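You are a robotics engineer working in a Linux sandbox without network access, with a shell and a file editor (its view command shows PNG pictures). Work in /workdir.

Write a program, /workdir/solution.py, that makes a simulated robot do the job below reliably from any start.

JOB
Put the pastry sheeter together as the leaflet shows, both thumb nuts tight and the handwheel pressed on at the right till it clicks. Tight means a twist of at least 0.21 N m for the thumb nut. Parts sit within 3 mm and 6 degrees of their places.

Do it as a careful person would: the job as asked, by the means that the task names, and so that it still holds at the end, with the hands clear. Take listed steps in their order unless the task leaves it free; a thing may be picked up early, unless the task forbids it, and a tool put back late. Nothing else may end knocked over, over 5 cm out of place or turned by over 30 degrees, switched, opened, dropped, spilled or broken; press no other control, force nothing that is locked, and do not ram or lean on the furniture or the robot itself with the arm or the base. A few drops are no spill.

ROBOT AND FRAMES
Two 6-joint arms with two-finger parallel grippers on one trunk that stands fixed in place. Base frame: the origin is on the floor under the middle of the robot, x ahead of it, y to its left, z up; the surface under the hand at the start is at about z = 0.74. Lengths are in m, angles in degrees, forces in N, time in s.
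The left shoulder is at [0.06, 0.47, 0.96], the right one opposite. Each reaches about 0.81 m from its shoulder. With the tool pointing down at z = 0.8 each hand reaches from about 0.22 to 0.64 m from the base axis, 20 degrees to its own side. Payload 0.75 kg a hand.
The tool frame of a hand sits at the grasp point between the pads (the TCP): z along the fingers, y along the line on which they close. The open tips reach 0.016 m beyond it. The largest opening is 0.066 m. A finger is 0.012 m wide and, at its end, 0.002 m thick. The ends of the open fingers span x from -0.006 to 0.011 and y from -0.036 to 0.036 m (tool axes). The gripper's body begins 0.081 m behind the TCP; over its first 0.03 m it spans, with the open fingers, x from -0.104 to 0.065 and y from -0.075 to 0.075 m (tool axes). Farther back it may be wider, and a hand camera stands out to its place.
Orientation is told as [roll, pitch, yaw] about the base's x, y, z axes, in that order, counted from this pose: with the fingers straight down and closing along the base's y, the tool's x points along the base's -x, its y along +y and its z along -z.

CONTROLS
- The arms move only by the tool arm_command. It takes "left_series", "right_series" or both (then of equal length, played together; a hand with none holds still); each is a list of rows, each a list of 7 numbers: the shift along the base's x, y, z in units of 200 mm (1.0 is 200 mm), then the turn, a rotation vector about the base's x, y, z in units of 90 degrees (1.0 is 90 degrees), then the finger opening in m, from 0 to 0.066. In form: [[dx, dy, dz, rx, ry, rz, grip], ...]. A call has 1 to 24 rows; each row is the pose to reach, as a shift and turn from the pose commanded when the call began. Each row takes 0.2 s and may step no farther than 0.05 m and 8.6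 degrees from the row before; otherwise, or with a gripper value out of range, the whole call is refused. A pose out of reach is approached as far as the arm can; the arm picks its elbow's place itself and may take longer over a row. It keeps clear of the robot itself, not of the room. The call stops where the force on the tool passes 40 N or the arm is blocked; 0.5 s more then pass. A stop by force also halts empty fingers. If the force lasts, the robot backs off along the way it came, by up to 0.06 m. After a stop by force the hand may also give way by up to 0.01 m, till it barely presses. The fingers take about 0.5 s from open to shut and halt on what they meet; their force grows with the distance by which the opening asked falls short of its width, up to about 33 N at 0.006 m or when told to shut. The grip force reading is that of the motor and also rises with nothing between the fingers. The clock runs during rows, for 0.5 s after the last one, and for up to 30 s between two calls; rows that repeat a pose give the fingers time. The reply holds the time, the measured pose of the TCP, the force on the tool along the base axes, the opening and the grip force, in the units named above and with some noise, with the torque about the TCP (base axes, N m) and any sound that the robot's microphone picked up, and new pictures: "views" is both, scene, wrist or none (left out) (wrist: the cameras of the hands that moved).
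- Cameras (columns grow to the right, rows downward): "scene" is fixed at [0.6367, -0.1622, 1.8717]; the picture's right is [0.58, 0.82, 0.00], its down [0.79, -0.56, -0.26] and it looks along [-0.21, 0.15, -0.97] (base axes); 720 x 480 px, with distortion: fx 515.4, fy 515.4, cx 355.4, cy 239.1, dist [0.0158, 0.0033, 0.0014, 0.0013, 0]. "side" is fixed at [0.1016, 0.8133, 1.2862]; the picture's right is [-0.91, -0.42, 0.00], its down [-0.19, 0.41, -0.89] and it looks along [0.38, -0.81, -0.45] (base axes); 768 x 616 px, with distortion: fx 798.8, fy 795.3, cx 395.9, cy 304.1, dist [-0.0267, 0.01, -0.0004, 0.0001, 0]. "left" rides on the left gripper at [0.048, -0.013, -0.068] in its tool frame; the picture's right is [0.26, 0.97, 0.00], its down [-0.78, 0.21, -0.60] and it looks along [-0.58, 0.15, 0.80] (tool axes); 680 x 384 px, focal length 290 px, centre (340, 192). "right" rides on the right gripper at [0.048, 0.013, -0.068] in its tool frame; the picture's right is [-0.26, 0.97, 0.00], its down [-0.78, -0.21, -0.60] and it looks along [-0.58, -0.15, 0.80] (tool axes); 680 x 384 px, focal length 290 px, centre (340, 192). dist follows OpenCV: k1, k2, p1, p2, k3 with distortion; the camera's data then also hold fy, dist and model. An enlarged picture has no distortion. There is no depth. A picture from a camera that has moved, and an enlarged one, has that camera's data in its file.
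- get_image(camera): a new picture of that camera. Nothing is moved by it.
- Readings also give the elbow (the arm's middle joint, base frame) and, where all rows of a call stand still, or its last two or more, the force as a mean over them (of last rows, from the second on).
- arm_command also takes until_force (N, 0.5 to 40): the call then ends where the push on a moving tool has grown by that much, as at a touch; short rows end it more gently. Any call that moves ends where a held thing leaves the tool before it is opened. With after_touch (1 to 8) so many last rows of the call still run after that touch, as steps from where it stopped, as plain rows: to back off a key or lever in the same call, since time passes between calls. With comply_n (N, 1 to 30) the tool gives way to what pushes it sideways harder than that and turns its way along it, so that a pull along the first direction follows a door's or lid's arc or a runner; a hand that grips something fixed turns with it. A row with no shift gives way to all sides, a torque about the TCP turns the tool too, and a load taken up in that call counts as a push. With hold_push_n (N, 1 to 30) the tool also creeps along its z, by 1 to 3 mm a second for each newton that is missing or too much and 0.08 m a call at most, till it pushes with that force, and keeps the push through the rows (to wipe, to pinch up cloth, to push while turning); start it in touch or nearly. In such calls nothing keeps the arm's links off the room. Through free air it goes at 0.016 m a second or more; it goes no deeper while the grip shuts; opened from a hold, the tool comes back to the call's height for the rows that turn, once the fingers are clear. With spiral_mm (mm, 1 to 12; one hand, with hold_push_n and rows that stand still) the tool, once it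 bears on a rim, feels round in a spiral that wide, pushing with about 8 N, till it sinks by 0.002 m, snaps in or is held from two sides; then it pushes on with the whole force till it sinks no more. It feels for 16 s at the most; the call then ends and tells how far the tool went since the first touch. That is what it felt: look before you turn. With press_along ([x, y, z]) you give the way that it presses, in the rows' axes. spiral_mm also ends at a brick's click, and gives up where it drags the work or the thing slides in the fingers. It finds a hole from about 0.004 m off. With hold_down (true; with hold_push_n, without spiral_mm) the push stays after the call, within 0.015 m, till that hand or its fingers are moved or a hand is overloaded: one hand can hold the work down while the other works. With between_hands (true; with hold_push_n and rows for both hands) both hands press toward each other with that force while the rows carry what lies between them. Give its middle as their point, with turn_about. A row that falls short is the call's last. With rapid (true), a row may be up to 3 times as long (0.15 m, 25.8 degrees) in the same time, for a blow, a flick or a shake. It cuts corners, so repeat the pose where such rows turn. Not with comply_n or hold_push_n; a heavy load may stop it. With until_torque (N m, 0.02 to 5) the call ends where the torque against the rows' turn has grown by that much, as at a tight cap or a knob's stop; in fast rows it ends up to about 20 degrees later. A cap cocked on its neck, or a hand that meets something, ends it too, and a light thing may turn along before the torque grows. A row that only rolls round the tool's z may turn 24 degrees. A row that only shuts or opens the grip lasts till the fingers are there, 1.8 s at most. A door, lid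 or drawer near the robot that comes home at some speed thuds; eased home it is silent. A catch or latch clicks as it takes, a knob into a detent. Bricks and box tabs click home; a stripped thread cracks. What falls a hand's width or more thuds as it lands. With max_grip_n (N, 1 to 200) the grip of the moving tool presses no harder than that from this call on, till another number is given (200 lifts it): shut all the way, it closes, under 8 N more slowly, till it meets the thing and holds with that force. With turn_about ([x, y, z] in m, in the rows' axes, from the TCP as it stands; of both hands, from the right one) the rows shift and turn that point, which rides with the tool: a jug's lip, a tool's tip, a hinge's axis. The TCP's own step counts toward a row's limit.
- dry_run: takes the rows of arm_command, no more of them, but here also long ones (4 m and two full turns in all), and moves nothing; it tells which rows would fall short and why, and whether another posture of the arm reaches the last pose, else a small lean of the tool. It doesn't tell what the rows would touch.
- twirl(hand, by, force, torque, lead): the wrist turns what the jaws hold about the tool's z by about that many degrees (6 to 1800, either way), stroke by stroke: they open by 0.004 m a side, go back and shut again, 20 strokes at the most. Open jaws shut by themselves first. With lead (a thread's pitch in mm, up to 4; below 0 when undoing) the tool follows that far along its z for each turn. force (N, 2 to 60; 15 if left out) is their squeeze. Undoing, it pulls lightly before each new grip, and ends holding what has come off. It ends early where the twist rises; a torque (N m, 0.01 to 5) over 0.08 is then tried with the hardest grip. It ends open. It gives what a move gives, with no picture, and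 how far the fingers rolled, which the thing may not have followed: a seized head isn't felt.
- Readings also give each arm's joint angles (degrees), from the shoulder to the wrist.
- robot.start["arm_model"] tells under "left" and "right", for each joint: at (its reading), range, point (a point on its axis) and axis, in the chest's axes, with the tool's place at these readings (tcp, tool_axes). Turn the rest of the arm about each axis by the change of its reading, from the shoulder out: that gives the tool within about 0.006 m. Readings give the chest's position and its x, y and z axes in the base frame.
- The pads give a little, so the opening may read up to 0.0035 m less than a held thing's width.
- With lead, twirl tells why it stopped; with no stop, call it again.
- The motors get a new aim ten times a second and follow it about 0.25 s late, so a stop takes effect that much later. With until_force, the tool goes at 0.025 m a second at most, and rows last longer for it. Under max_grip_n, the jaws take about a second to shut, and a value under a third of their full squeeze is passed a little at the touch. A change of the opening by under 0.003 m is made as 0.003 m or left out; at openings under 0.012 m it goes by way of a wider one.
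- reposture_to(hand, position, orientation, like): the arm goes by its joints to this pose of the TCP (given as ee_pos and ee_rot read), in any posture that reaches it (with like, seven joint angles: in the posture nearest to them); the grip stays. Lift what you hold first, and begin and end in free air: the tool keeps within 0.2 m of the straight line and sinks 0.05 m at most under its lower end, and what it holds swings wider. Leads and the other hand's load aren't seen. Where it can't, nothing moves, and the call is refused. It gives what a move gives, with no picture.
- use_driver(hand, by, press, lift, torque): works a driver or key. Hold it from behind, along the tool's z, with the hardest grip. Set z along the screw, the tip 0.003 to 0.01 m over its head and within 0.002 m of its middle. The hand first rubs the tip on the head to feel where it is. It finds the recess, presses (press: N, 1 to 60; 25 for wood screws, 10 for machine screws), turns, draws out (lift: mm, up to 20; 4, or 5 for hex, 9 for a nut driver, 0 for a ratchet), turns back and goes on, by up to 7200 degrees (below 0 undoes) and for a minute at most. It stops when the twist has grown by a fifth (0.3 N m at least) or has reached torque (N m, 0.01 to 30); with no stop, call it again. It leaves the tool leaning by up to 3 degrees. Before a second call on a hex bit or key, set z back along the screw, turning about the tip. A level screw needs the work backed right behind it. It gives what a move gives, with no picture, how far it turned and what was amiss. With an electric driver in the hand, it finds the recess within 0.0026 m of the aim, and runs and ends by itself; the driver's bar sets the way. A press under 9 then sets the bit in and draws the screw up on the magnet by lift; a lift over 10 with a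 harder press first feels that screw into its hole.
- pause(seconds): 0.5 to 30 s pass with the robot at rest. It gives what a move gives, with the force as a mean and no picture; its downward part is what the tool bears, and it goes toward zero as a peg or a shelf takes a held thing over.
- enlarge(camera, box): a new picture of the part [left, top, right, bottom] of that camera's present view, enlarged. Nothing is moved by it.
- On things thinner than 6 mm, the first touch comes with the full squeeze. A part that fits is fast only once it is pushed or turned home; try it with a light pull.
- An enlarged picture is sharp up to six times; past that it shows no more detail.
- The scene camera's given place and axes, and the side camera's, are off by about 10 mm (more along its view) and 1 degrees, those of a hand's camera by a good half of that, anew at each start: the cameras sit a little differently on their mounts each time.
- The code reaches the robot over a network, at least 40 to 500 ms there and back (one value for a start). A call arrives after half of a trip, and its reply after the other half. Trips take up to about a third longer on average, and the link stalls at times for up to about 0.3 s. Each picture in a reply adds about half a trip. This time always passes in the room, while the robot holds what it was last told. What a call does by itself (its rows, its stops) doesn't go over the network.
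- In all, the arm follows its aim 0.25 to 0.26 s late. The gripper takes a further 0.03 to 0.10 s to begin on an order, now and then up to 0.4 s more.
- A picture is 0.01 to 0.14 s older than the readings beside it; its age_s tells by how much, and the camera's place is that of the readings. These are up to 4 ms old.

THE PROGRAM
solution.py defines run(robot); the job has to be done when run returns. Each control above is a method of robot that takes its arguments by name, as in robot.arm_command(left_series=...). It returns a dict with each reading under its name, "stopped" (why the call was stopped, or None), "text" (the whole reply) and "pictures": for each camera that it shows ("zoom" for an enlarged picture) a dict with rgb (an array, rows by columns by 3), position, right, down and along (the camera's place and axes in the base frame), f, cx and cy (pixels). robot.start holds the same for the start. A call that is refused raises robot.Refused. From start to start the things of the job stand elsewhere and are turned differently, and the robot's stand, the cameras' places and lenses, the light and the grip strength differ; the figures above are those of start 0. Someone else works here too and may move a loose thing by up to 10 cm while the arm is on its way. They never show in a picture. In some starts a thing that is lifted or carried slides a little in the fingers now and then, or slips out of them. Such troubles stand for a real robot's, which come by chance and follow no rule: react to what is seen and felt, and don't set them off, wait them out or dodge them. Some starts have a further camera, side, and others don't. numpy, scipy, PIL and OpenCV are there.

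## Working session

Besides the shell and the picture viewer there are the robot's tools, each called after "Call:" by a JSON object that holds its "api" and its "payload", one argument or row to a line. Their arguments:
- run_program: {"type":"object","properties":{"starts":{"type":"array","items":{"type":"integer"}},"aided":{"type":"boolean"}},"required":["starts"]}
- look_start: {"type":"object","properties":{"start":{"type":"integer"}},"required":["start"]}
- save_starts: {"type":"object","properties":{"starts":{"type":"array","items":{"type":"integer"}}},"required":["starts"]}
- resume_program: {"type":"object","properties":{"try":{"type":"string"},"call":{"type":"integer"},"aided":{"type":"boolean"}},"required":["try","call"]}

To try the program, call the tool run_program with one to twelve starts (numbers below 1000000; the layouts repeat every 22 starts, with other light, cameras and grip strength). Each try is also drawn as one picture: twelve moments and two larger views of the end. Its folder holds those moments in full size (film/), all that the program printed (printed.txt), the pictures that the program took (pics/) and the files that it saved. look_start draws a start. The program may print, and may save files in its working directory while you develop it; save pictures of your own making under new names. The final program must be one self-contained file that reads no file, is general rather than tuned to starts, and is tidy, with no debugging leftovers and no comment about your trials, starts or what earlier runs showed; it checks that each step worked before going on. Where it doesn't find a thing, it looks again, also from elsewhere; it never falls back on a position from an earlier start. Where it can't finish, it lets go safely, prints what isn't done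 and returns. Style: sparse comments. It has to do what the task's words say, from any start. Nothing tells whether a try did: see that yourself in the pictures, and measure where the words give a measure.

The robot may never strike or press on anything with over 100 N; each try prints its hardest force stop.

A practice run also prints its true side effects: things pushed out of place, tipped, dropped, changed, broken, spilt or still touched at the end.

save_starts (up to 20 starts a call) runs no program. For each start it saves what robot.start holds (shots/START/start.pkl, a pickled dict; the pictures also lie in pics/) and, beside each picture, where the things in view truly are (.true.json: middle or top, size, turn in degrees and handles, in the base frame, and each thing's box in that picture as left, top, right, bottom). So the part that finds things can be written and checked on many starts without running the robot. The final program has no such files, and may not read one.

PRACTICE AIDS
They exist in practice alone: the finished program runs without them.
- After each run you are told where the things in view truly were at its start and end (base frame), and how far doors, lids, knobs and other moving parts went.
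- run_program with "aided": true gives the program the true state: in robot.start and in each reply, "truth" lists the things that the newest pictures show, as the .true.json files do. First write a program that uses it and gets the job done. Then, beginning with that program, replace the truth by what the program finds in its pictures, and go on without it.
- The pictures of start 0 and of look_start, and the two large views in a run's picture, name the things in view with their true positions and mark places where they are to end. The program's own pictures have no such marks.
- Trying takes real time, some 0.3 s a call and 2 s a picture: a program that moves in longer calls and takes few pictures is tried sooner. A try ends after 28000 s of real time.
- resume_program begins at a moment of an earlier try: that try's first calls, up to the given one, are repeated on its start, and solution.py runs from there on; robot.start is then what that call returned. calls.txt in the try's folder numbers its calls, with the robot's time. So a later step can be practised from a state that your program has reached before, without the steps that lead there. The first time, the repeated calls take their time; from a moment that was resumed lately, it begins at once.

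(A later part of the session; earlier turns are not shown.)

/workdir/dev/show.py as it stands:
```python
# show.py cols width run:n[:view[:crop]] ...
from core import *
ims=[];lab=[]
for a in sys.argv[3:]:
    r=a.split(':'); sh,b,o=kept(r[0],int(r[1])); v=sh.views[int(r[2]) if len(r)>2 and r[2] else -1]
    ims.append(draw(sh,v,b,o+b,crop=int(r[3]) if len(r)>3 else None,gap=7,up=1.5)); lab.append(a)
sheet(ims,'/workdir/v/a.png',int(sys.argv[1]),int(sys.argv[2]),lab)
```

```bash
cd /workdir; cat src/60_arm.py
```

```text
# ---------------------------------------------------------------- one arm

class Trouble(Exception):
    """A step did not go as planned."""


class Arm:
    """Moves the tool to world poses, making up for the sag and dead band of each joint."""

    BAND = np.array([0.19, 0.5, 0.41, 0.15, 0.22, 0.2]) * DEG
    JITTER = np.array([0.1, 0.15, 0.22, 0.15, 0.19, 0.19]) * DEG
    DROOP = np.array([0, 0.185, 0.102, 0.75, 0.4, 0]) * DEG
    YIELD = np.array([0.37, 0.15, 0.2, 0.7, 0.6, 1.5]) * DEG
    STALL, STICKS, LIFTS = 13.0, 12.05, 11.6
    PARKED = np.array([-30, -40, 130, 0, 65, 0]) * DEG

    def __init__(self, robot, side, base):
        start = robot.start
        self.robot, self.side, self.chain = robot, side, Chain(start, side)
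        self.nominal = inv(read_pose(start, side)) @ camera_pose(start['pictures'][side])
        self.model = Calibration(self.chain, base, self.nominal)
        self.view, self.heard = View(start['pictures'][side]), []
        self._read(start)
        self.aim, self.grip = self.q.copy(), WIDE
        self.sag, self.band = np.zeros((2, 6))
        self.unsure = np.array([np.eye(2) * (0.5 * j) ** 2 for j in self.JITTER])
        self.fix, self.load, self.width, self.adrift = np.eye(4), None, 0, True

    def _read(self, reply):
        q = np.array(reply[self.side + '_joint angles'])[JOINTS] * DEG
        finer = self.chain.solve(read_pose(reply, self.side), q)
        self.q = q if finer is None or np.abs(finer - q).max() > 2 * DEG else finer
        self.opening, self.reply = reply[self.side + '_opening'], reply
        self.heard += [line for line in reply.get('text', '').splitlines() if line.startswith('heard')]

    @property
    def clicked(self):
        return any(word in line for line in self.heard for word in ('snap', 'click'))

    @property
    def tool(self):
        return self.fix @ self.model.tool(self.q)

    @property
    def parked(self):
        return np.abs(self.q - self.PARKED).max() < 8 * DEG

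    @property
    def weight(self):
        return self.load.kind.weight if self.load else 0.0

    @property
    def shoulder(self):
        return apply(self.model.base, self.chain.points[1])

    def burden(self, qs, weight):
        """The torque on the shoulder in each posture, with that weight in the hand."""
        qs = np.atleast_2d(qs) + self.model.bias
        wrist, tool = np.moveaxis(self.chain.carry(qs, np.outer((-0.2, 0), Z)) - self.chain.points[1], 1, 0)[..., :2]
        return (2.65 * np.sin(qs[:, 1] + 11 * DEG) + 9.6 * norm(wrist, axis=1)
                + (2.9 + weight) * (tool * unit(wrist)).sum(1))

    def postures(self, poses, weight=0.0):
        """Readings for many tool poses, and the cost of working in each; inf where it can't."""
        q, bend = self.chain.postures(inv(self.fix @ self.model.base) @ poses)
        q = q - self.model.bias
        reserve = self.STALL - self.burden(q, max(weight, self.weight))
        strain = np.array([(55 - bend / DEG) / 20, (30 - q[:, 4] / DEG) / 12, (np.abs(q[:, 3]) / DEG - 70) / 30,
                           (20 - self.chain.slack(q) / DEG) / 10, (bend / DEG - 115) / 10, (26 - bend / DEG) / 5,
                           (2.4 - reserve) / 0.6, (1.15 - reserve) / 0.15])
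        able = (bend > 10 * DEG) & (q[:, 4] > 10 * DEG) & (np.abs(q[:, 3]) < 125 * DEG) \
            & (self.chain.slack(q) > 4 * DEG) & (reserve > 0.2)
        near = able & (apply(inv(self.model.base), poses[:, :3, 3])[:, 0] < 0.34)
        if near.any():
            able[near] = ~self.barred(q[near])
        return q, np.where(able, (np.maximum(strain, 0) ** 2).sum(0), np.inf)

    def barred(self, qs):
        """Which postures the robot refuses for bringing the hand too close to its trunk."""
        points = self.chain.carry(qs, OPEN_HAND)
        return ((points[..., 0] < 0.182) & (np.abs(points[..., 1]) < 0.604) & (points[..., 2] < 0.834)).any(1)

    def forearm(self, T):
        """Points under the forearm when the tool is at T."""
        wrist, shoulder = apply(T, -0.2 * Z), self.shoulder
        beside = 0.03 * unit(np.cross(Z, shoulder - wrist))
        line = wrist + np.outer(np.arange(0, 0.3, 0.012), unit(shoulder - wrist)) - 0.035 * Z
        return np.vstack([line - beside, line, line + beside])

    def outline(self, T, opening):
        """Points all over the hand, its load and the forearm."""
        points = [apply(T, hand_points(opening)), self.forearm(T)]
        if self.load:
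            points.append(apply(T @ self.load.T, self.load.kind.skin))
        return np.vstack(points)

    def send(self, aims, grips, **options):
        """Plays commanded joint angles and openings, a row each."""
        aims, grips = list(aims), list(grips)
        while aims:
            origin, steps = self.chain.forward(self.aim)[0], [np.zeros(6)]
            while len(steps) <= min(len(aims), 24) and norm(steps[-1][3:]) < 150 * DEG:
                k = len(steps) - 1
                step = offset(self.chain.forward(aims[k])[0], origin)
                if norm((step - steps[k])[3:]) < 8.5 * DEG and norm((step - steps[k])[:3]) < 0.049:
                    steps.append(step)
                else:
                    aims.insert(k, (aims[k] + (aims[k - 1] if k else self.aim)) / 2)
                    grips.insert(k, grips[k])
            rows = [[*map(float, s[:3] / 0.2), *map(float, s[3:] / (90 * DEG)), float(np.clip(g, 0, WIDE))]
                    for s, g in zip(steps[1:], grips)]
            self._read(self.robot.arm_command(**{self.side + '_series': rows}, **options))
            self.aim, self.grip = aims[len(rows) - 1], grips[len(rows) - 1]
            aims, grips = aims[len(rows):], grips[len(rows):]
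            torques(self) #DBG
            if self.reply['stopped']:
                self.aim = self.q.copy()
                raise Trouble(f'the {self.side} arm was stopped: {self.reply["stopped"]}')

    def synchronise(self):
        """Makes the robot's commanded pose known again; rows are steps from it."""
        aim = self.q - self.play(self.q)[0] + self.sag
        T = self.chain.forward(aim)[0]
        angles = Rotation.from_matrix(T[:3, :3] @ DOWN).as_euler('xyz', degrees=True)
        try:
            self._read(self.robot.reposture_to(hand=self.side, position=T[:3, 3].tolist(),
                                               orientation=angles.tolist(), like=np.insert(aim / DEG, 2, 0).tolist()))
        except self.robot.Refused:
            return
        self.aim, self.sag, self.adrift = aim, np.zeros(6), False

    def play(self, q):
        """How far the joints hang from their commands in this posture, and their dead bands."""
        T, points, axes = self.chain.forward(q)

        def torque(place, weight, joints):
            return (axes * np.cross(place - points, -weight * Z)).sum(1) * (np.arange(6) < joints)

        own = (torque(0.35 * points[1] + 0.65 * points[2], 7.7, 2) + torque((points[2] + points[4]) / 2, 7.3, 3)
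               + torque(apply(T, -0.135 * Z), 8.8, 5))
        load = torque(apply(T @ self.load.T, self.load.shape.centre), self.load.kind.weight, 6) if self.load else 0
        drag = 0.08 * DEG * np.abs(own + load) * (np.arange(6) == 1)
        return self.sag + self.DROOP * own + self.YIELD * load, self.band + self.BAND + drag

    def leads(self, path, pace):
        """The commands that pull the joints along a path of readings, and the way each last moved."""
        aims, ways = [self.aim], None
        for a, b in zip(path, path[1:]):
            way = np.sign(b - a) * (np.abs(b - a) > 0.35 * self.JITTER)
            if ways is None or (way != ways).any():
                sag, band = self.play(a)
                aims += self._divide(aims[-1], a - sag + 0.8 * way * band, 0.04)
            sag, band = self.play(b)
            aims += self._divide(aims[-1], b - sag + way * band, pace)
            ways = way
        return aims[1:], ways

    def _divide(self, a, b, pace):
        poses = [self.chain.forward(q)[0] for q in np.linspace(a, b, 5)]
        steps = np.array([offset(B, A) for A, B in zip(poses, poses[1:])])
        rows = 4 * max(norm(steps[:, :3], axis=1).max() / pace, norm(steps[:, 3:], axis=1).max() / (7.8 * DEG))
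        # Near its limit the shoulder lifts only slowly.
        reserve = self.STALL - self.burden(np.linspace(a, b, 5), self.weight).max()
        if reserve < 2.6:
            rows = max(rows, (a[1] - b[1]) / (0.45 * DEG * max(reserve, 0.7)))
        return list(np.linspace(a, b, int(rows) + 2)[1:])

    def follow(self, path, pace, grip=None, free=True):
        """Goes through the readings in path; a free move, with no contact, teaches the friction model."""
        before, last = self.q, path[-2] if len(path) > 1 else self.q
        aims, ways = self.leads([self.q, *path], pace)
        aims += aims[-1:] * 2 * (pace > 0.015)
        self.send(aims, [self.grip if grip is None else grip] * len(aims))
        moves(self, before, path, aims, ways, free) #DBG
        if free:
            self._learn(ways * ((path[-1] - last) * ways > 2 * self.JITTER), np.abs(self.q - before).max())

    def stroke(self, path, opening):
        """Opens, goes back along a close-set path of readings, grips and follows it."""
        aims, grips = [], []
        for leg, grip in ((path[::-1], opening), (path, 0)):
            rows = [aims[-1] if aims else self.aim]
            for a, b in zip(leg, leg[1:]):
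                sag, band = self.play(b)
                rows.append(b - sag + np.sign(b - a) * band)
            aims += rows + rows[-1:] * (grip > 0)
            grips += [grip] * (len(aims) - len(grips))
        self.send(aims, grips)

    def press(self, T, force):
        """Bears on something with the fingertips while the tool stays at T: each joint is led by its share."""
        q = self.trace([T])[-1]
        tool, points, axes = self.chain.forward(q + self.model.bias)
        torque = (axes * np.cross(apply(tool, TIP) - points, force @ self.model.base[:3, :3])).sum(1)
        aims = self._divide(self.aim, q - self.play(q)[0] + self.YIELD * torque, 0.01)
        self.send(aims + aims[-1:], [self.grip] * (len(aims) + 1))
        log('  press', force, 'torque', torque, 'lead', (self.aim - self.q + self.play(q)[0]) / DEG, 'off', offset(self.tool, T) / UNITS) #DBG

    def wrench(self, point):
        """The force on the tool and its torque about a world point; both include the joints' friction."""
        R = self.model.base[:3, :3]
        force = R @ self.reply[self.side + '_contact_force']
        return force, R @ self.reply[self.side + '_moment'] + np.cross(self.tool[:3, 3] - point, force)

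    def _learn(self, ways, travel):
        self.unsure += (min(travel / (60 * DEG), 1) * 0.25 + 0.05) ** 2 * self.JITTER[:, None, None] ** 2 * np.eye(2)
        sag, band = self.play(self.q)
        surprises = self.q - self.aim - sag + ways * band
        if (np.abs(surprises) > 5 * self.JITTER + band * (ways == 0)).any():
            log('  adrift', surprises / DEG) #DBG
            self.adrift = True
        if np.abs(surprises).max() > 4 * DEG:
            self.synchronise()
            raise Trouble(f'the {self.side} arm fell short')
        surprises = np.clip(surprises, -3 * self.JITTER, 3 * self.JITTER)
        for i in np.flatnonzero(ways):
            h = np.array([1, -ways[i]])
            gain = self.unsure[i] @ h / (h @ self.unsure[i] @ h + self.JITTER[i] ** 2)
            self.sag[i] += gain[0] * surprises[i]
            self.band[i] = np.clip(self.band[i] + gain[1] * surprises[i], -0.5 * self.BAND[i], self.BAND[i])
            self.unsure[i] -= np.outer(gain, h @ self.unsure[i])

    def readings(self, T, near):
        q = self.model.joints(inv(self.fix) @ T, near)
        if q is None or self.chain.slack(q) < 2 * DEG or np.abs(q - near).max() > 40 * DEG:
            raise Trouble(f'the {self.side} arm cannot go straight there')
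        return q

    def trace(self, poses):
        """Readings along straight lines from the tool through the poses."""
        path, last = [self.q], self.tool
        for T in poses:
            step = offset(T, last)
            count = int(max(norm(step[:3]) / 0.02, norm(step[3:]) / (7 * DEG))) + 1
            for share in np.arange(1, count + 1) / count:
                path.append(self.spare_shoulder(self.readings(moved(last, step * share), path[-1]), path[-1]))
            last = T
        return path[1:]

    def spare_shoulder(self, q, near):
        """Where the shoulder cannot lift, the other joints do and the tool leans a little."""
        rise = near[1] - q[1]
        if rise <= 0 or self.burden(near, self.weight) < self.STICKS:
            return q
        J = self.chain.jacobian((q + near) / 2)[1] * np.repeat([1, 0.02], 3)[:, None]
        return q + np.insert(np.linalg.lstsq(np.delete(J, 1, 1), -rise * J[:, 1], rcond=None)[0], 1, rise)

    def line(self, *poses, pace=0.011, grip=None, free=True):
        self.follow(self.trace(poses), pace, grip, free)

    def reach(self, T, tolerance, tries=3, grip=None):
        """Goes straight to T through free air and corrects until it is within tolerance."""
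        for _ in range(tries):
            error = offset(T, self.tool)
            if norm(error[:3]) + 0.03 * norm(error[3:]) < tolerance and grip in (None, self.grip):
                break
            self.line(T, grip=grip)
        return norm(offset(T, self.tool)[:3])

    def tuck(self, terrain):
        """Draws the load in by the elbow and the wrist alone, so that the shoulder can lift it."""
        steps = np.array([(0, 0, -elbow, -roll * self.q[3] / DEG, pitch, roll * self.q[3] / DEG) for elbow in range(0, 40, 3)
                          for roll in (0, 0.5, 1) for pitch in range(0, 80, 8)]) * DEG
        steps = steps[(self.chain.slack(self.q + steps) > 6 * DEG) & ~self.barred(self.q + steps)]
        excess = np.maximum(self.burden(self.q + steps, self.weight) - self.LIFTS + 0.4, 0)
        for step in steps[np.argsort(norm(steps, axis=1) + 5 * excess)]:
            path = [self.q + step * [0, 0, 0.2, 0, 0, 0], self.q + step]
            if all(terrain.clearance(self.outline(self.model.tool(q), self.opening)) > 2 for q in np.linspace(*path, 8)):
                return self.follow(path, 0.02, free=False)
        if self.burden(self.q, self.weight) > self.STICKS:
            raise Trouble(f'the {self.side} arm cannot lift its load')

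    def travel(self, goal, terrain, grip=None):
        """Swings to the readings goal, rising at the shoulder as far as the obstacles ask."""
        self.fix = np.eye(4)
        if self.burden(self.q, self.weight) > self.LIFTS and np.abs(goal - self.q).max() > 10 * DEG:
            self.tuck(terrain)
        opening = max(self.opening, grip or 0)
        up = -np.eye(6)[1] * DEG
        count = int(np.abs(goal - self.q).max() / (2.5 * DEG)) + 3
        shares, lifts = np.linspace(0, 1, count), np.zeros(count)
        for k, share in enumerate(shares):
            q = self.q + share * (goal - self.q)
            spare = min(0.012, 0.02 * np.abs(goal - self.q).max() * min(share, 1 - share) / (6 * DEG) - 0.008)
            while (terrain.headroom(self.outline(self.model.tool(q), opening))[-1] < spare
                   or share > 0 and self.barred(q[None])[0]):
                q, lifts[k] = q + 1.5 * up, lifts[k] + 1.5
                if lifts[k] > 60:
                    raise Trouble(f'no free way for the {self.side} arm')
        lifts = np.maximum(lifts, np.maximum(np.r_[lifts[1:], 0], np.r_[0, lifts[:-1]]))
        ramps = np.array([(a, b) for a in range(0, 64, 1) for b in range(0, 64, 1)])
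        fits = (ramps[:, :1] + np.outer(ramps[:, 1] - ramps[:, 0], shares) >= lifts).all(1)
        uphill = 1000 * (self.burden(goal, self.weight)[0] > self.LIFTS)
        first, last = min(ramps[fits], key=lambda r: r @ r + uphill * max((self.q - goal)[1] / DEG - r[0] + r[1], 0))
        path = [self.q + first * up] * (2 if first else 0) + [goal + last * up] * (2 if last else 0)
        self.follow(path + [goal], 0.04, grip)
        if self.adrift:
            self.synchronise()

    def go(self, T, terrain, grip=None):
        self.fix = np.eye(4)
        q, cost = self.postures(T[None])
        if np.isinf(cost[0]):
            raise Trouble(f'out of reach for the {self.side} arm')
        self.travel(self.model.joints(T, q[0]) if cost[0] < 1 else q[0], terrain, grip)

    def above(self, T, terrain, margin=-1):
        """The tool's pose T, raised until the hand and its load are clear by that margin."""
        return moved(T, Z * max(0.002 - terrain.headroom(self.outline(T, self.opening))[margin], 0))

    def hover(self, T, terrain):
        """Goes as far above T as clears the obstacles, or as far as the arm reaches."""
        self.fix = np.eye(4)
        poses = np.linspace(self.above(T, terrain), T, 8)
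        self.go(poses[np.isfinite(self.postures(poses)[1]).argmax()], terrain)

    def spans(self, width):
        return max(width - 4.5 * MM, 0.8 * MM) < self.opening < width + 2.5 * MM

        self.send([self.aim] * 2, [opening] * 2)

    def take(self, load, width):
        """Notes what the fingers hold: a part with its pose in the tool's frame, or None."""
        self.load, self.width = load, width
        self.unsure[:, 0, 0] += (0.4 * self.JITTER) ** 2

    def load_box(self):
        """World points of the held part, as far as it is near the fingers."""
        points = apply(self.load.T, self.load.kind.skin)
        return apply(self.tool, points[norm(points - TIP, axis=1) < 0.06])

    def riders(self):
        back = inv(self.model.mount)
        bodies = [Body(finger_shape(self.opening), back, 'fingers', 1.5 * MM)]
        return bodies + ([Body(self.load.shape, back @ self.load.T, 'load', 1.5 * MM)] if self.load else [])

    def links(self):
        """The hand and the forearm, for what they hide from other cameras."""
        elbow, wrist = apply(self.model.base, self.chain.forward(self.q + self.model.bias)[1][2::2])
        return [Body(finger_shape(self.opening), self.tool, 'fingers', 2 * MM), Body(PALM, self.tool, 'palm', 2 * MM),
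                Body(FOREARM, pose(wrist, swing(Z, elbow - wrist)), 'forearm', 7 * MM)]

    def shoot(self, *targets):
        """A picture from the hand, and a closer one of each group of world points."""
        picture = self.robot.get_image(camera=self.side)['pictures'][self.side]
        q = self.chain.solve(camera_pose(picture) @ inv(self.nominal), self.q)
        self.q = self.q if q is None else q
        shot = Shot(self.tool @ self.model.mount, [View(picture)], self.riders())
        for points in targets:
            shot.views += close_up(self.robot, self.side, shot, points)
        return shot

    def sight(self, shot, landmarks, others, fresh=False):
        """Finds the camera among the landmarks and corrects the arm's model; returns the points seen."""
        shot.T = self.tool @ self.model.mount
        doubt = self.model.doubt(self.q)
        slopes = lever(shot.T, np.zeros(3))[:3]
        wrong = np.sqrt(np.linalg.eigvalsh(slopes @ doubt @ slopes.T)[-1])
        prior = np.linalg.inv(doubt * 1.5 + np.diag(np.repeat([1.0 * MM, 0.3 * DEG], 3) ** 2))
        if wrong > 2 * MM or fresh:
            located = search(shot, [shot], landmarks, others, prior, np.clip(wrong / 6, 1.5 * MM, 4 * MM))
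        else:
            located = fit(shot, [shot], landmarks, others, 2.5 * MM, prior)
        log(f'  sight {self.side} wrong {wrong/MM:.1f} score {located.score:.2f} n {located.count}', #DBG
            offset(shot.T, self.model.camera(self.q)) / UNITS) #DBG
        keep('sight', shot, landmarks, others) #DBG
        if located.score < 0.4 or located.count < 40:
            shot.T = self.tool @ self.model.mount
            return 0
        if not self.load:
            self.model.learn(self.q, located)
        self.fix = shot.T @ inv(self.model.camera(self.q))
        return located.count


def close_up(robot, camera, shot, points):
    """An enlarged view that shows the world points, unless it would show hardly more detail."""
    wide = shot.views[0]
    uv = np.clip(wide.project(apply(inv(shot.T), points)), 0, wide.size)
    share = max(((np.ptp(uv, axis=0) + 24) / wide.size).max(), 0.2)
    if share > 0.7:
        return []
    half = share * wide.size / 2
    centre = np.clip((uv.min(0) + uv.max(0)) / 2, half, wide.size - half)
    box = [int(round(v)) for v in (*(centre - half), *(centre + half))]
    return [View(robot.enlarge(camera=camera, box=box)['pictures']['zoom'])]
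```

```bash
cd /workdir/dev; python3 show.py 2 760 034_start128:1:0 034_start128:2:0 034_start128:3:0 034_start128:4:0; sed -n '/^class Calibration/,$p' ../src/30_kin.py; sed -n '/^def search/,/^def [a-z]*(/p' ../src/20_vision.py; for d in ../runs/03[234]_*; do echo $(basename $d) $(grep "sight" $d/log.txt | head -14 | awk '{for(i=1;i<=NF;i++) if($i=="score") printf "%s ", $(i+1)}'); done
```

```text
class Calibration:
    """Maps an arm's readings to the world: a base pose, joint offsets and the camera's mount."""

    SPREAD = np.r_[0.03, 0.03, 0.004, np.array([0.4, 0.4, 2.0]) * DEG,
                   np.full(6, 2 * DEG), np.full(3, 0.004), np.full(3, 0.6 * DEG)]

    def __init__(self, chain, base, mount):
        self.chain, self.base0, self.mount0 = chain, base, mount
        self.sightings = []
        self.covariance = np.diag(self.SPREAD ** 2)
        self._use(np.zeros(18))

    def _use(self, x):
        self.x, self.bias = x, x[6:12]
        self.base, self.mount = moved(self.base0, x[:6], np.zeros(3)), moved(self.mount0, x[12:])

    def tool(self, q):
        return self.base @ self.chain.forward(q + self.bias)[0]

    def camera(self, q):
        return self.tool(q) @ self.mount

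    def joints(self, T, q):
        """The readings near q at which the tool truly is at T, or None."""
        q = self.chain.solve(inv(self.base) @ T, q + self.bias)
        return None if q is None else q - self.bias

    def _slopes(self, q):
        T, points, axes = self.chain.forward(q + self.bias)
        T, points, axes = self.base @ T, apply(self.base, points), axes @ self.base[:3, :3].T
        C = T @ self.mount
        base = np.eye(6)
        base[:3, 3:] = np.cross(np.eye(3), C[:3, 3] - self.x[:3]).T
        joints = np.hstack([np.cross(axes, C[:3, 3] - points), axes]).T
        return C, np.hstack([base, joints, np.kron(np.eye(2), T[:3, :3])])

    def doubt(self, q):
        """Covariance of the camera's predicted pose."""
        J = self._slopes(q)[1]
        return J @ self.covariance @ J.T + np.diag(np.repeat([0.4 * MM, 0.06 * DEG], 3) ** 2)

    def learn(self, q, located):
        floor = np.diag(np.repeat([0.3 * MM, 0.04 * DEG], 3) ** 2)
        self.sightings.append((q, located.T, np.linalg.inv(4 * np.linalg.inv(located.information) + floor)))
        for _ in range(3):
            H, b = np.diag(self.SPREAD ** -2.0), -self.x / self.SPREAD ** 2
            for q, T, W in self.sightings:
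                C, J = self._slopes(q)
                r = offset(T, C)
                W = W / (1 + r @ W @ r / 100) if len(self.sightings) > 6 else W
                H, b = H + J.T @ W @ J, b + J.T @ W @ r
            self.covariance = np.linalg.inv(H)
            self._use(self.x + self.covariance @ b)


def search(free, shots, bodies, others, prior, grain, count=2500, finals=4, gap=6.0):
    """Like fit, but first tries many poses that prior allows; grain is their finest detail."""
    centre, steps = free.T.copy(), scatter(prior, count)
    sign = -1 if isinstance(free, Shot) else 1
    seen = []
    for shot in shots:
        for view in shot.views:
            parts = [shot.visible(view, body, others, 1.3 * gap) for body in bodies]
            P, t = (np.vstack([p[i] for p in parts]) for i in (0, 1))
            if len(P) > 8:
                some = np.linspace(0, len(P) - 1, min(len(P), 220)).astype(int)
                seen.append((view, inv(shot.T), P[some], t[some], len(P)))

    def rate(steps, grain):
        R = Rotation.from_rotvec(sign * steps[:, 3:]).as_matrix()
        total = np.zeros(len(steps))
        for view, back, P, t, weight in seen:
            M = back[:3, :3] @ R
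            C = (P - centre[:3, 3]) @ M.transpose(0, 2, 1) \
                + apply(back, centre[:3, 3] + sign * steps[:, :3])[:, None]
            uv = view.project(C)
            k = int(np.clip(np.round(np.log2(grain * view.f / max(np.median(C[0, :, 2]), 0.02) / 2)), 0, 3))
            total += weight * view.agreement(uv, view.project(C[0] + 1e-4 * t @ M[0].T) - uv[0], k)
        return total / max(sum(s[-1] for s in seen), 1) - 0.002 * ((steps @ prior) * steps).sum(1)

    seeds = steps[np.argsort(-rate(steps, 2 * grain))[:3 * finals + 2]]
    for shrink in (0.35, 0.15):
        near = seeds[:, None] + steps[None, :count // 12] * shrink
        rates = rate(near.reshape(-1, 6), grain).reshape(len(seeds), -1)
        seeds = near[np.arange(len(seeds)), rates.argmax(1)]
    fits = []
    for step in [steps[0], *seeds[np.argsort(-rates.max(1))[:finals]]]:
        free.T = moved(centre, step)
        fits.append(fit(free, shots, bodies, others, 1.5 * grain, prior, centre, gap))
    best = max(fits, key=lambda f: f.score if sign < 0 else f.evidence - offset(f.T, centre) @ prior @ offset(f.T, centre))
    free.T = best.T.copy()
    detail = max(view.f / max(norm(shot.T[:3, 3] - free.T[:3, 3]), 0.02) for shot in shots for view in shot.views)
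    return fit_teeth(free, shots, others, prior, centre) if sign > 0 and free.shape.fine and detail > 4000 else best


def fit_teeth(part, shots, others, prior, centre):
    """Refines the pose of a round part by its teeth, however they are turned about its z."""
    def refit(body):
        tied = pose(centre[:3, 3], swing(body.T[:3, 2], centre[:3, 2]) @ body.T[:3, :3])
        return fit(body, shots, [body], [b for b in others if b is not part], 1 * MM, prior, tied, 4)

    spin = np.r_[0, 0, 0, part.T[:3, 2] * DEG]
    prior = np.linalg.inv(np.linalg.inv(prior) + 25 * np.outer(spin, spin))
    body = max((Body(part.shape.fine, moved(part.T, 3 * k * spin)) for k in range(5)), key=lambda b: refit(b).evidence)
    refit(body)
    best = refit(body)
    part.T = best.T = pose(best.T[:3, 3], swing(centre[:3, 2], best.T[:3, 2]) @ centre[:3, :3])
    return best


def camera_pose(picture):
    axes = np.column_stack([picture[k] for k in ('right', 'down', 'along')])
    u, _, vt = np.linalg.svd(axes)
    return pose(picture['position'], u @ vt)


032_start66 0.73 0.77 0.69 0.71 0.72 0.76 0.72 0.70 0.75 0.68 0.65 0.83 0.64 0.73
032_start68 0.68 0.72 0.66 0.65 0.64 0.61 0.69 0.70 0.66 0.69 0.64 0.62 0.69 0.73
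032_start71 0.72 0.79 0.74 0.60 0.73 0.68 0.69 0.72 0.72 0.74 0.70 0.73 0.68 0.76
032_start73 0.68 0.71 0.54 0.64 0.65 0.65 0.67 0.67 0.73 0.62 0.72 0.75 0.67 0.73
032_start76 0.73 0.75 0.65 0.72 0.67 0.61 0.70 0.73 0.66 0.71 0.70 0.67 0.69 0.73
032_start78 0.65 0.74 0.73 0.62 0.72 0.63 0.71 0.73 0.78 0.65 0.69 0.70 0.72 0.71
032_start79 0.79 0.76 0.76 0.75 0.71 0.66 0.75 0.72 0.71 0.70 0.60 0.64 0.67 0.68
032_start80 0.62 0.67 0.69 0.71 0.70 0.73 0.68 0.73 0.70 0.69 0.66 0.63 0.74 0.71
032_start82 0.77 0.74 0.74 0.68 0.71 0.61 0.71 0.69 0.68 0.75 0.63 0.70 0.71 0.74
032_start85 0.69 0.81 0.74 0.67 0.68 0.68 0.68 0.71 0.71 0.74 0.68 0.74 0.69 0.75
033_start101 0.72 0.77 0.77 0.67 0.76 0.68 0.74 0.74 0.72 0.71 0.61 0.63 0.76 0.67
033_start104 0.78 0.69 0.71 0.66 0.67 0.69 0.74 0.69 0.66 0.71 0.66 0.56 0.68 0.67
033_start109 0.65 0.72 0.68 0.61 0.63 0.69 0.63 0.74 0.75 0.70 0.68 0.69 0.72 0.78
033_start90 0.69 0.70 0.67 0.71 0.62 0.72 0.66 0.71 0.66 0.68 0.67 0.64 0.70 0.68
033_start91 0.76 0.65 0.69 0.68 0.75 0.66 0.69 0.71 0.72 0.76 0.71 0.79 0.75 0.71
033_start92 0.72 0.75 0.75 0.65 0.74 0.66 0.70 0.70 0.72 0.73 0.71 0.67 0.70 0.73
033_start93 0.79 0.73 0.73 0.61 0.67 0.74 0.72 0.73 0.72 0.72 0.70 0.49 0.69 0.79
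033_start94 0.77 0.73 0.70 0.69 0.74 0.68 0.75 0.72 0.72 0.69 0.61 0.64 0.70 0.61
033_start95 0.74 0.71 0.72 0.70 0.63 0.72 0.70 0.71 0.70 0.75 0.69 0.68 0.66 0.72
033_start98 0.74 0.79 0.72 0.72 0.66 0.66 0.76 0.76 0.69 0.73 0.69 0.74 0.71 0.74
034_start110 0.72 0.77 0.69 0.72 0.68 0.72 0.69 0.70 0.72 0.66 0.64 0.81 0.64 0.64
034_start111 0.69 0.76 0.74 0.69 0.67 0.72 0.67 0.69 0.62 0.66 0.68 0.60 0.76 0.73
034_start112 0.72 0.76 0.70 0.67 0.66 0.64 0.71 0.73 0.66 0.71 0.68 0.74 0.69 0.69
034_start117 0.73 0.66 0.70 0.67 0.69 0.66 0.69 0.72 0.75 0.72 0.80 0.63 0.75 0.72
034_start118 0.71 0.73 0.68 0.65 0.64 0.67 0.70 0.68 0.63 0.64 0.68 0.61 0.70 0.69
034_start119 0.80 0.80 0.72 0.68 0.72 0.75 0.71 0.73 0.70 0.74 0.73 0.73 0.72 0.74
034_start121 0.71 0.73 0.71 0.65 0.68 0.67 0.67 0.67 0.66 0.69 0.68 0.60 0.66 0.72
034_start123 0.74 0.72 0.70 0.70 0.69 0.61 0.75 0.72 0.72 0.70 0.62 0.64 0.76 0.66
034_start124 0.61 0.63 0.68 0.68 0.69 0.72 0.63 0.72 0.71 0.75 0.72 0.78 0.76 0.72
034_start128 0.49 0.50 0.46 0.37 0.36 0.37 0.36 0.36 0.35 0.37 0.36 0.36 0.37 0.37
034_start130 0.75 0.60 0.66 0.70 0.40 0.39 0.40 0.40 0.40 0.66 0.66 0.72 0.72 0.77
034_start131 0.64 0.69 0.64 0.69 0.64 0.68 0.69 0.72 0.72 0.78 0.70 0.67 0.68 0.71
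```

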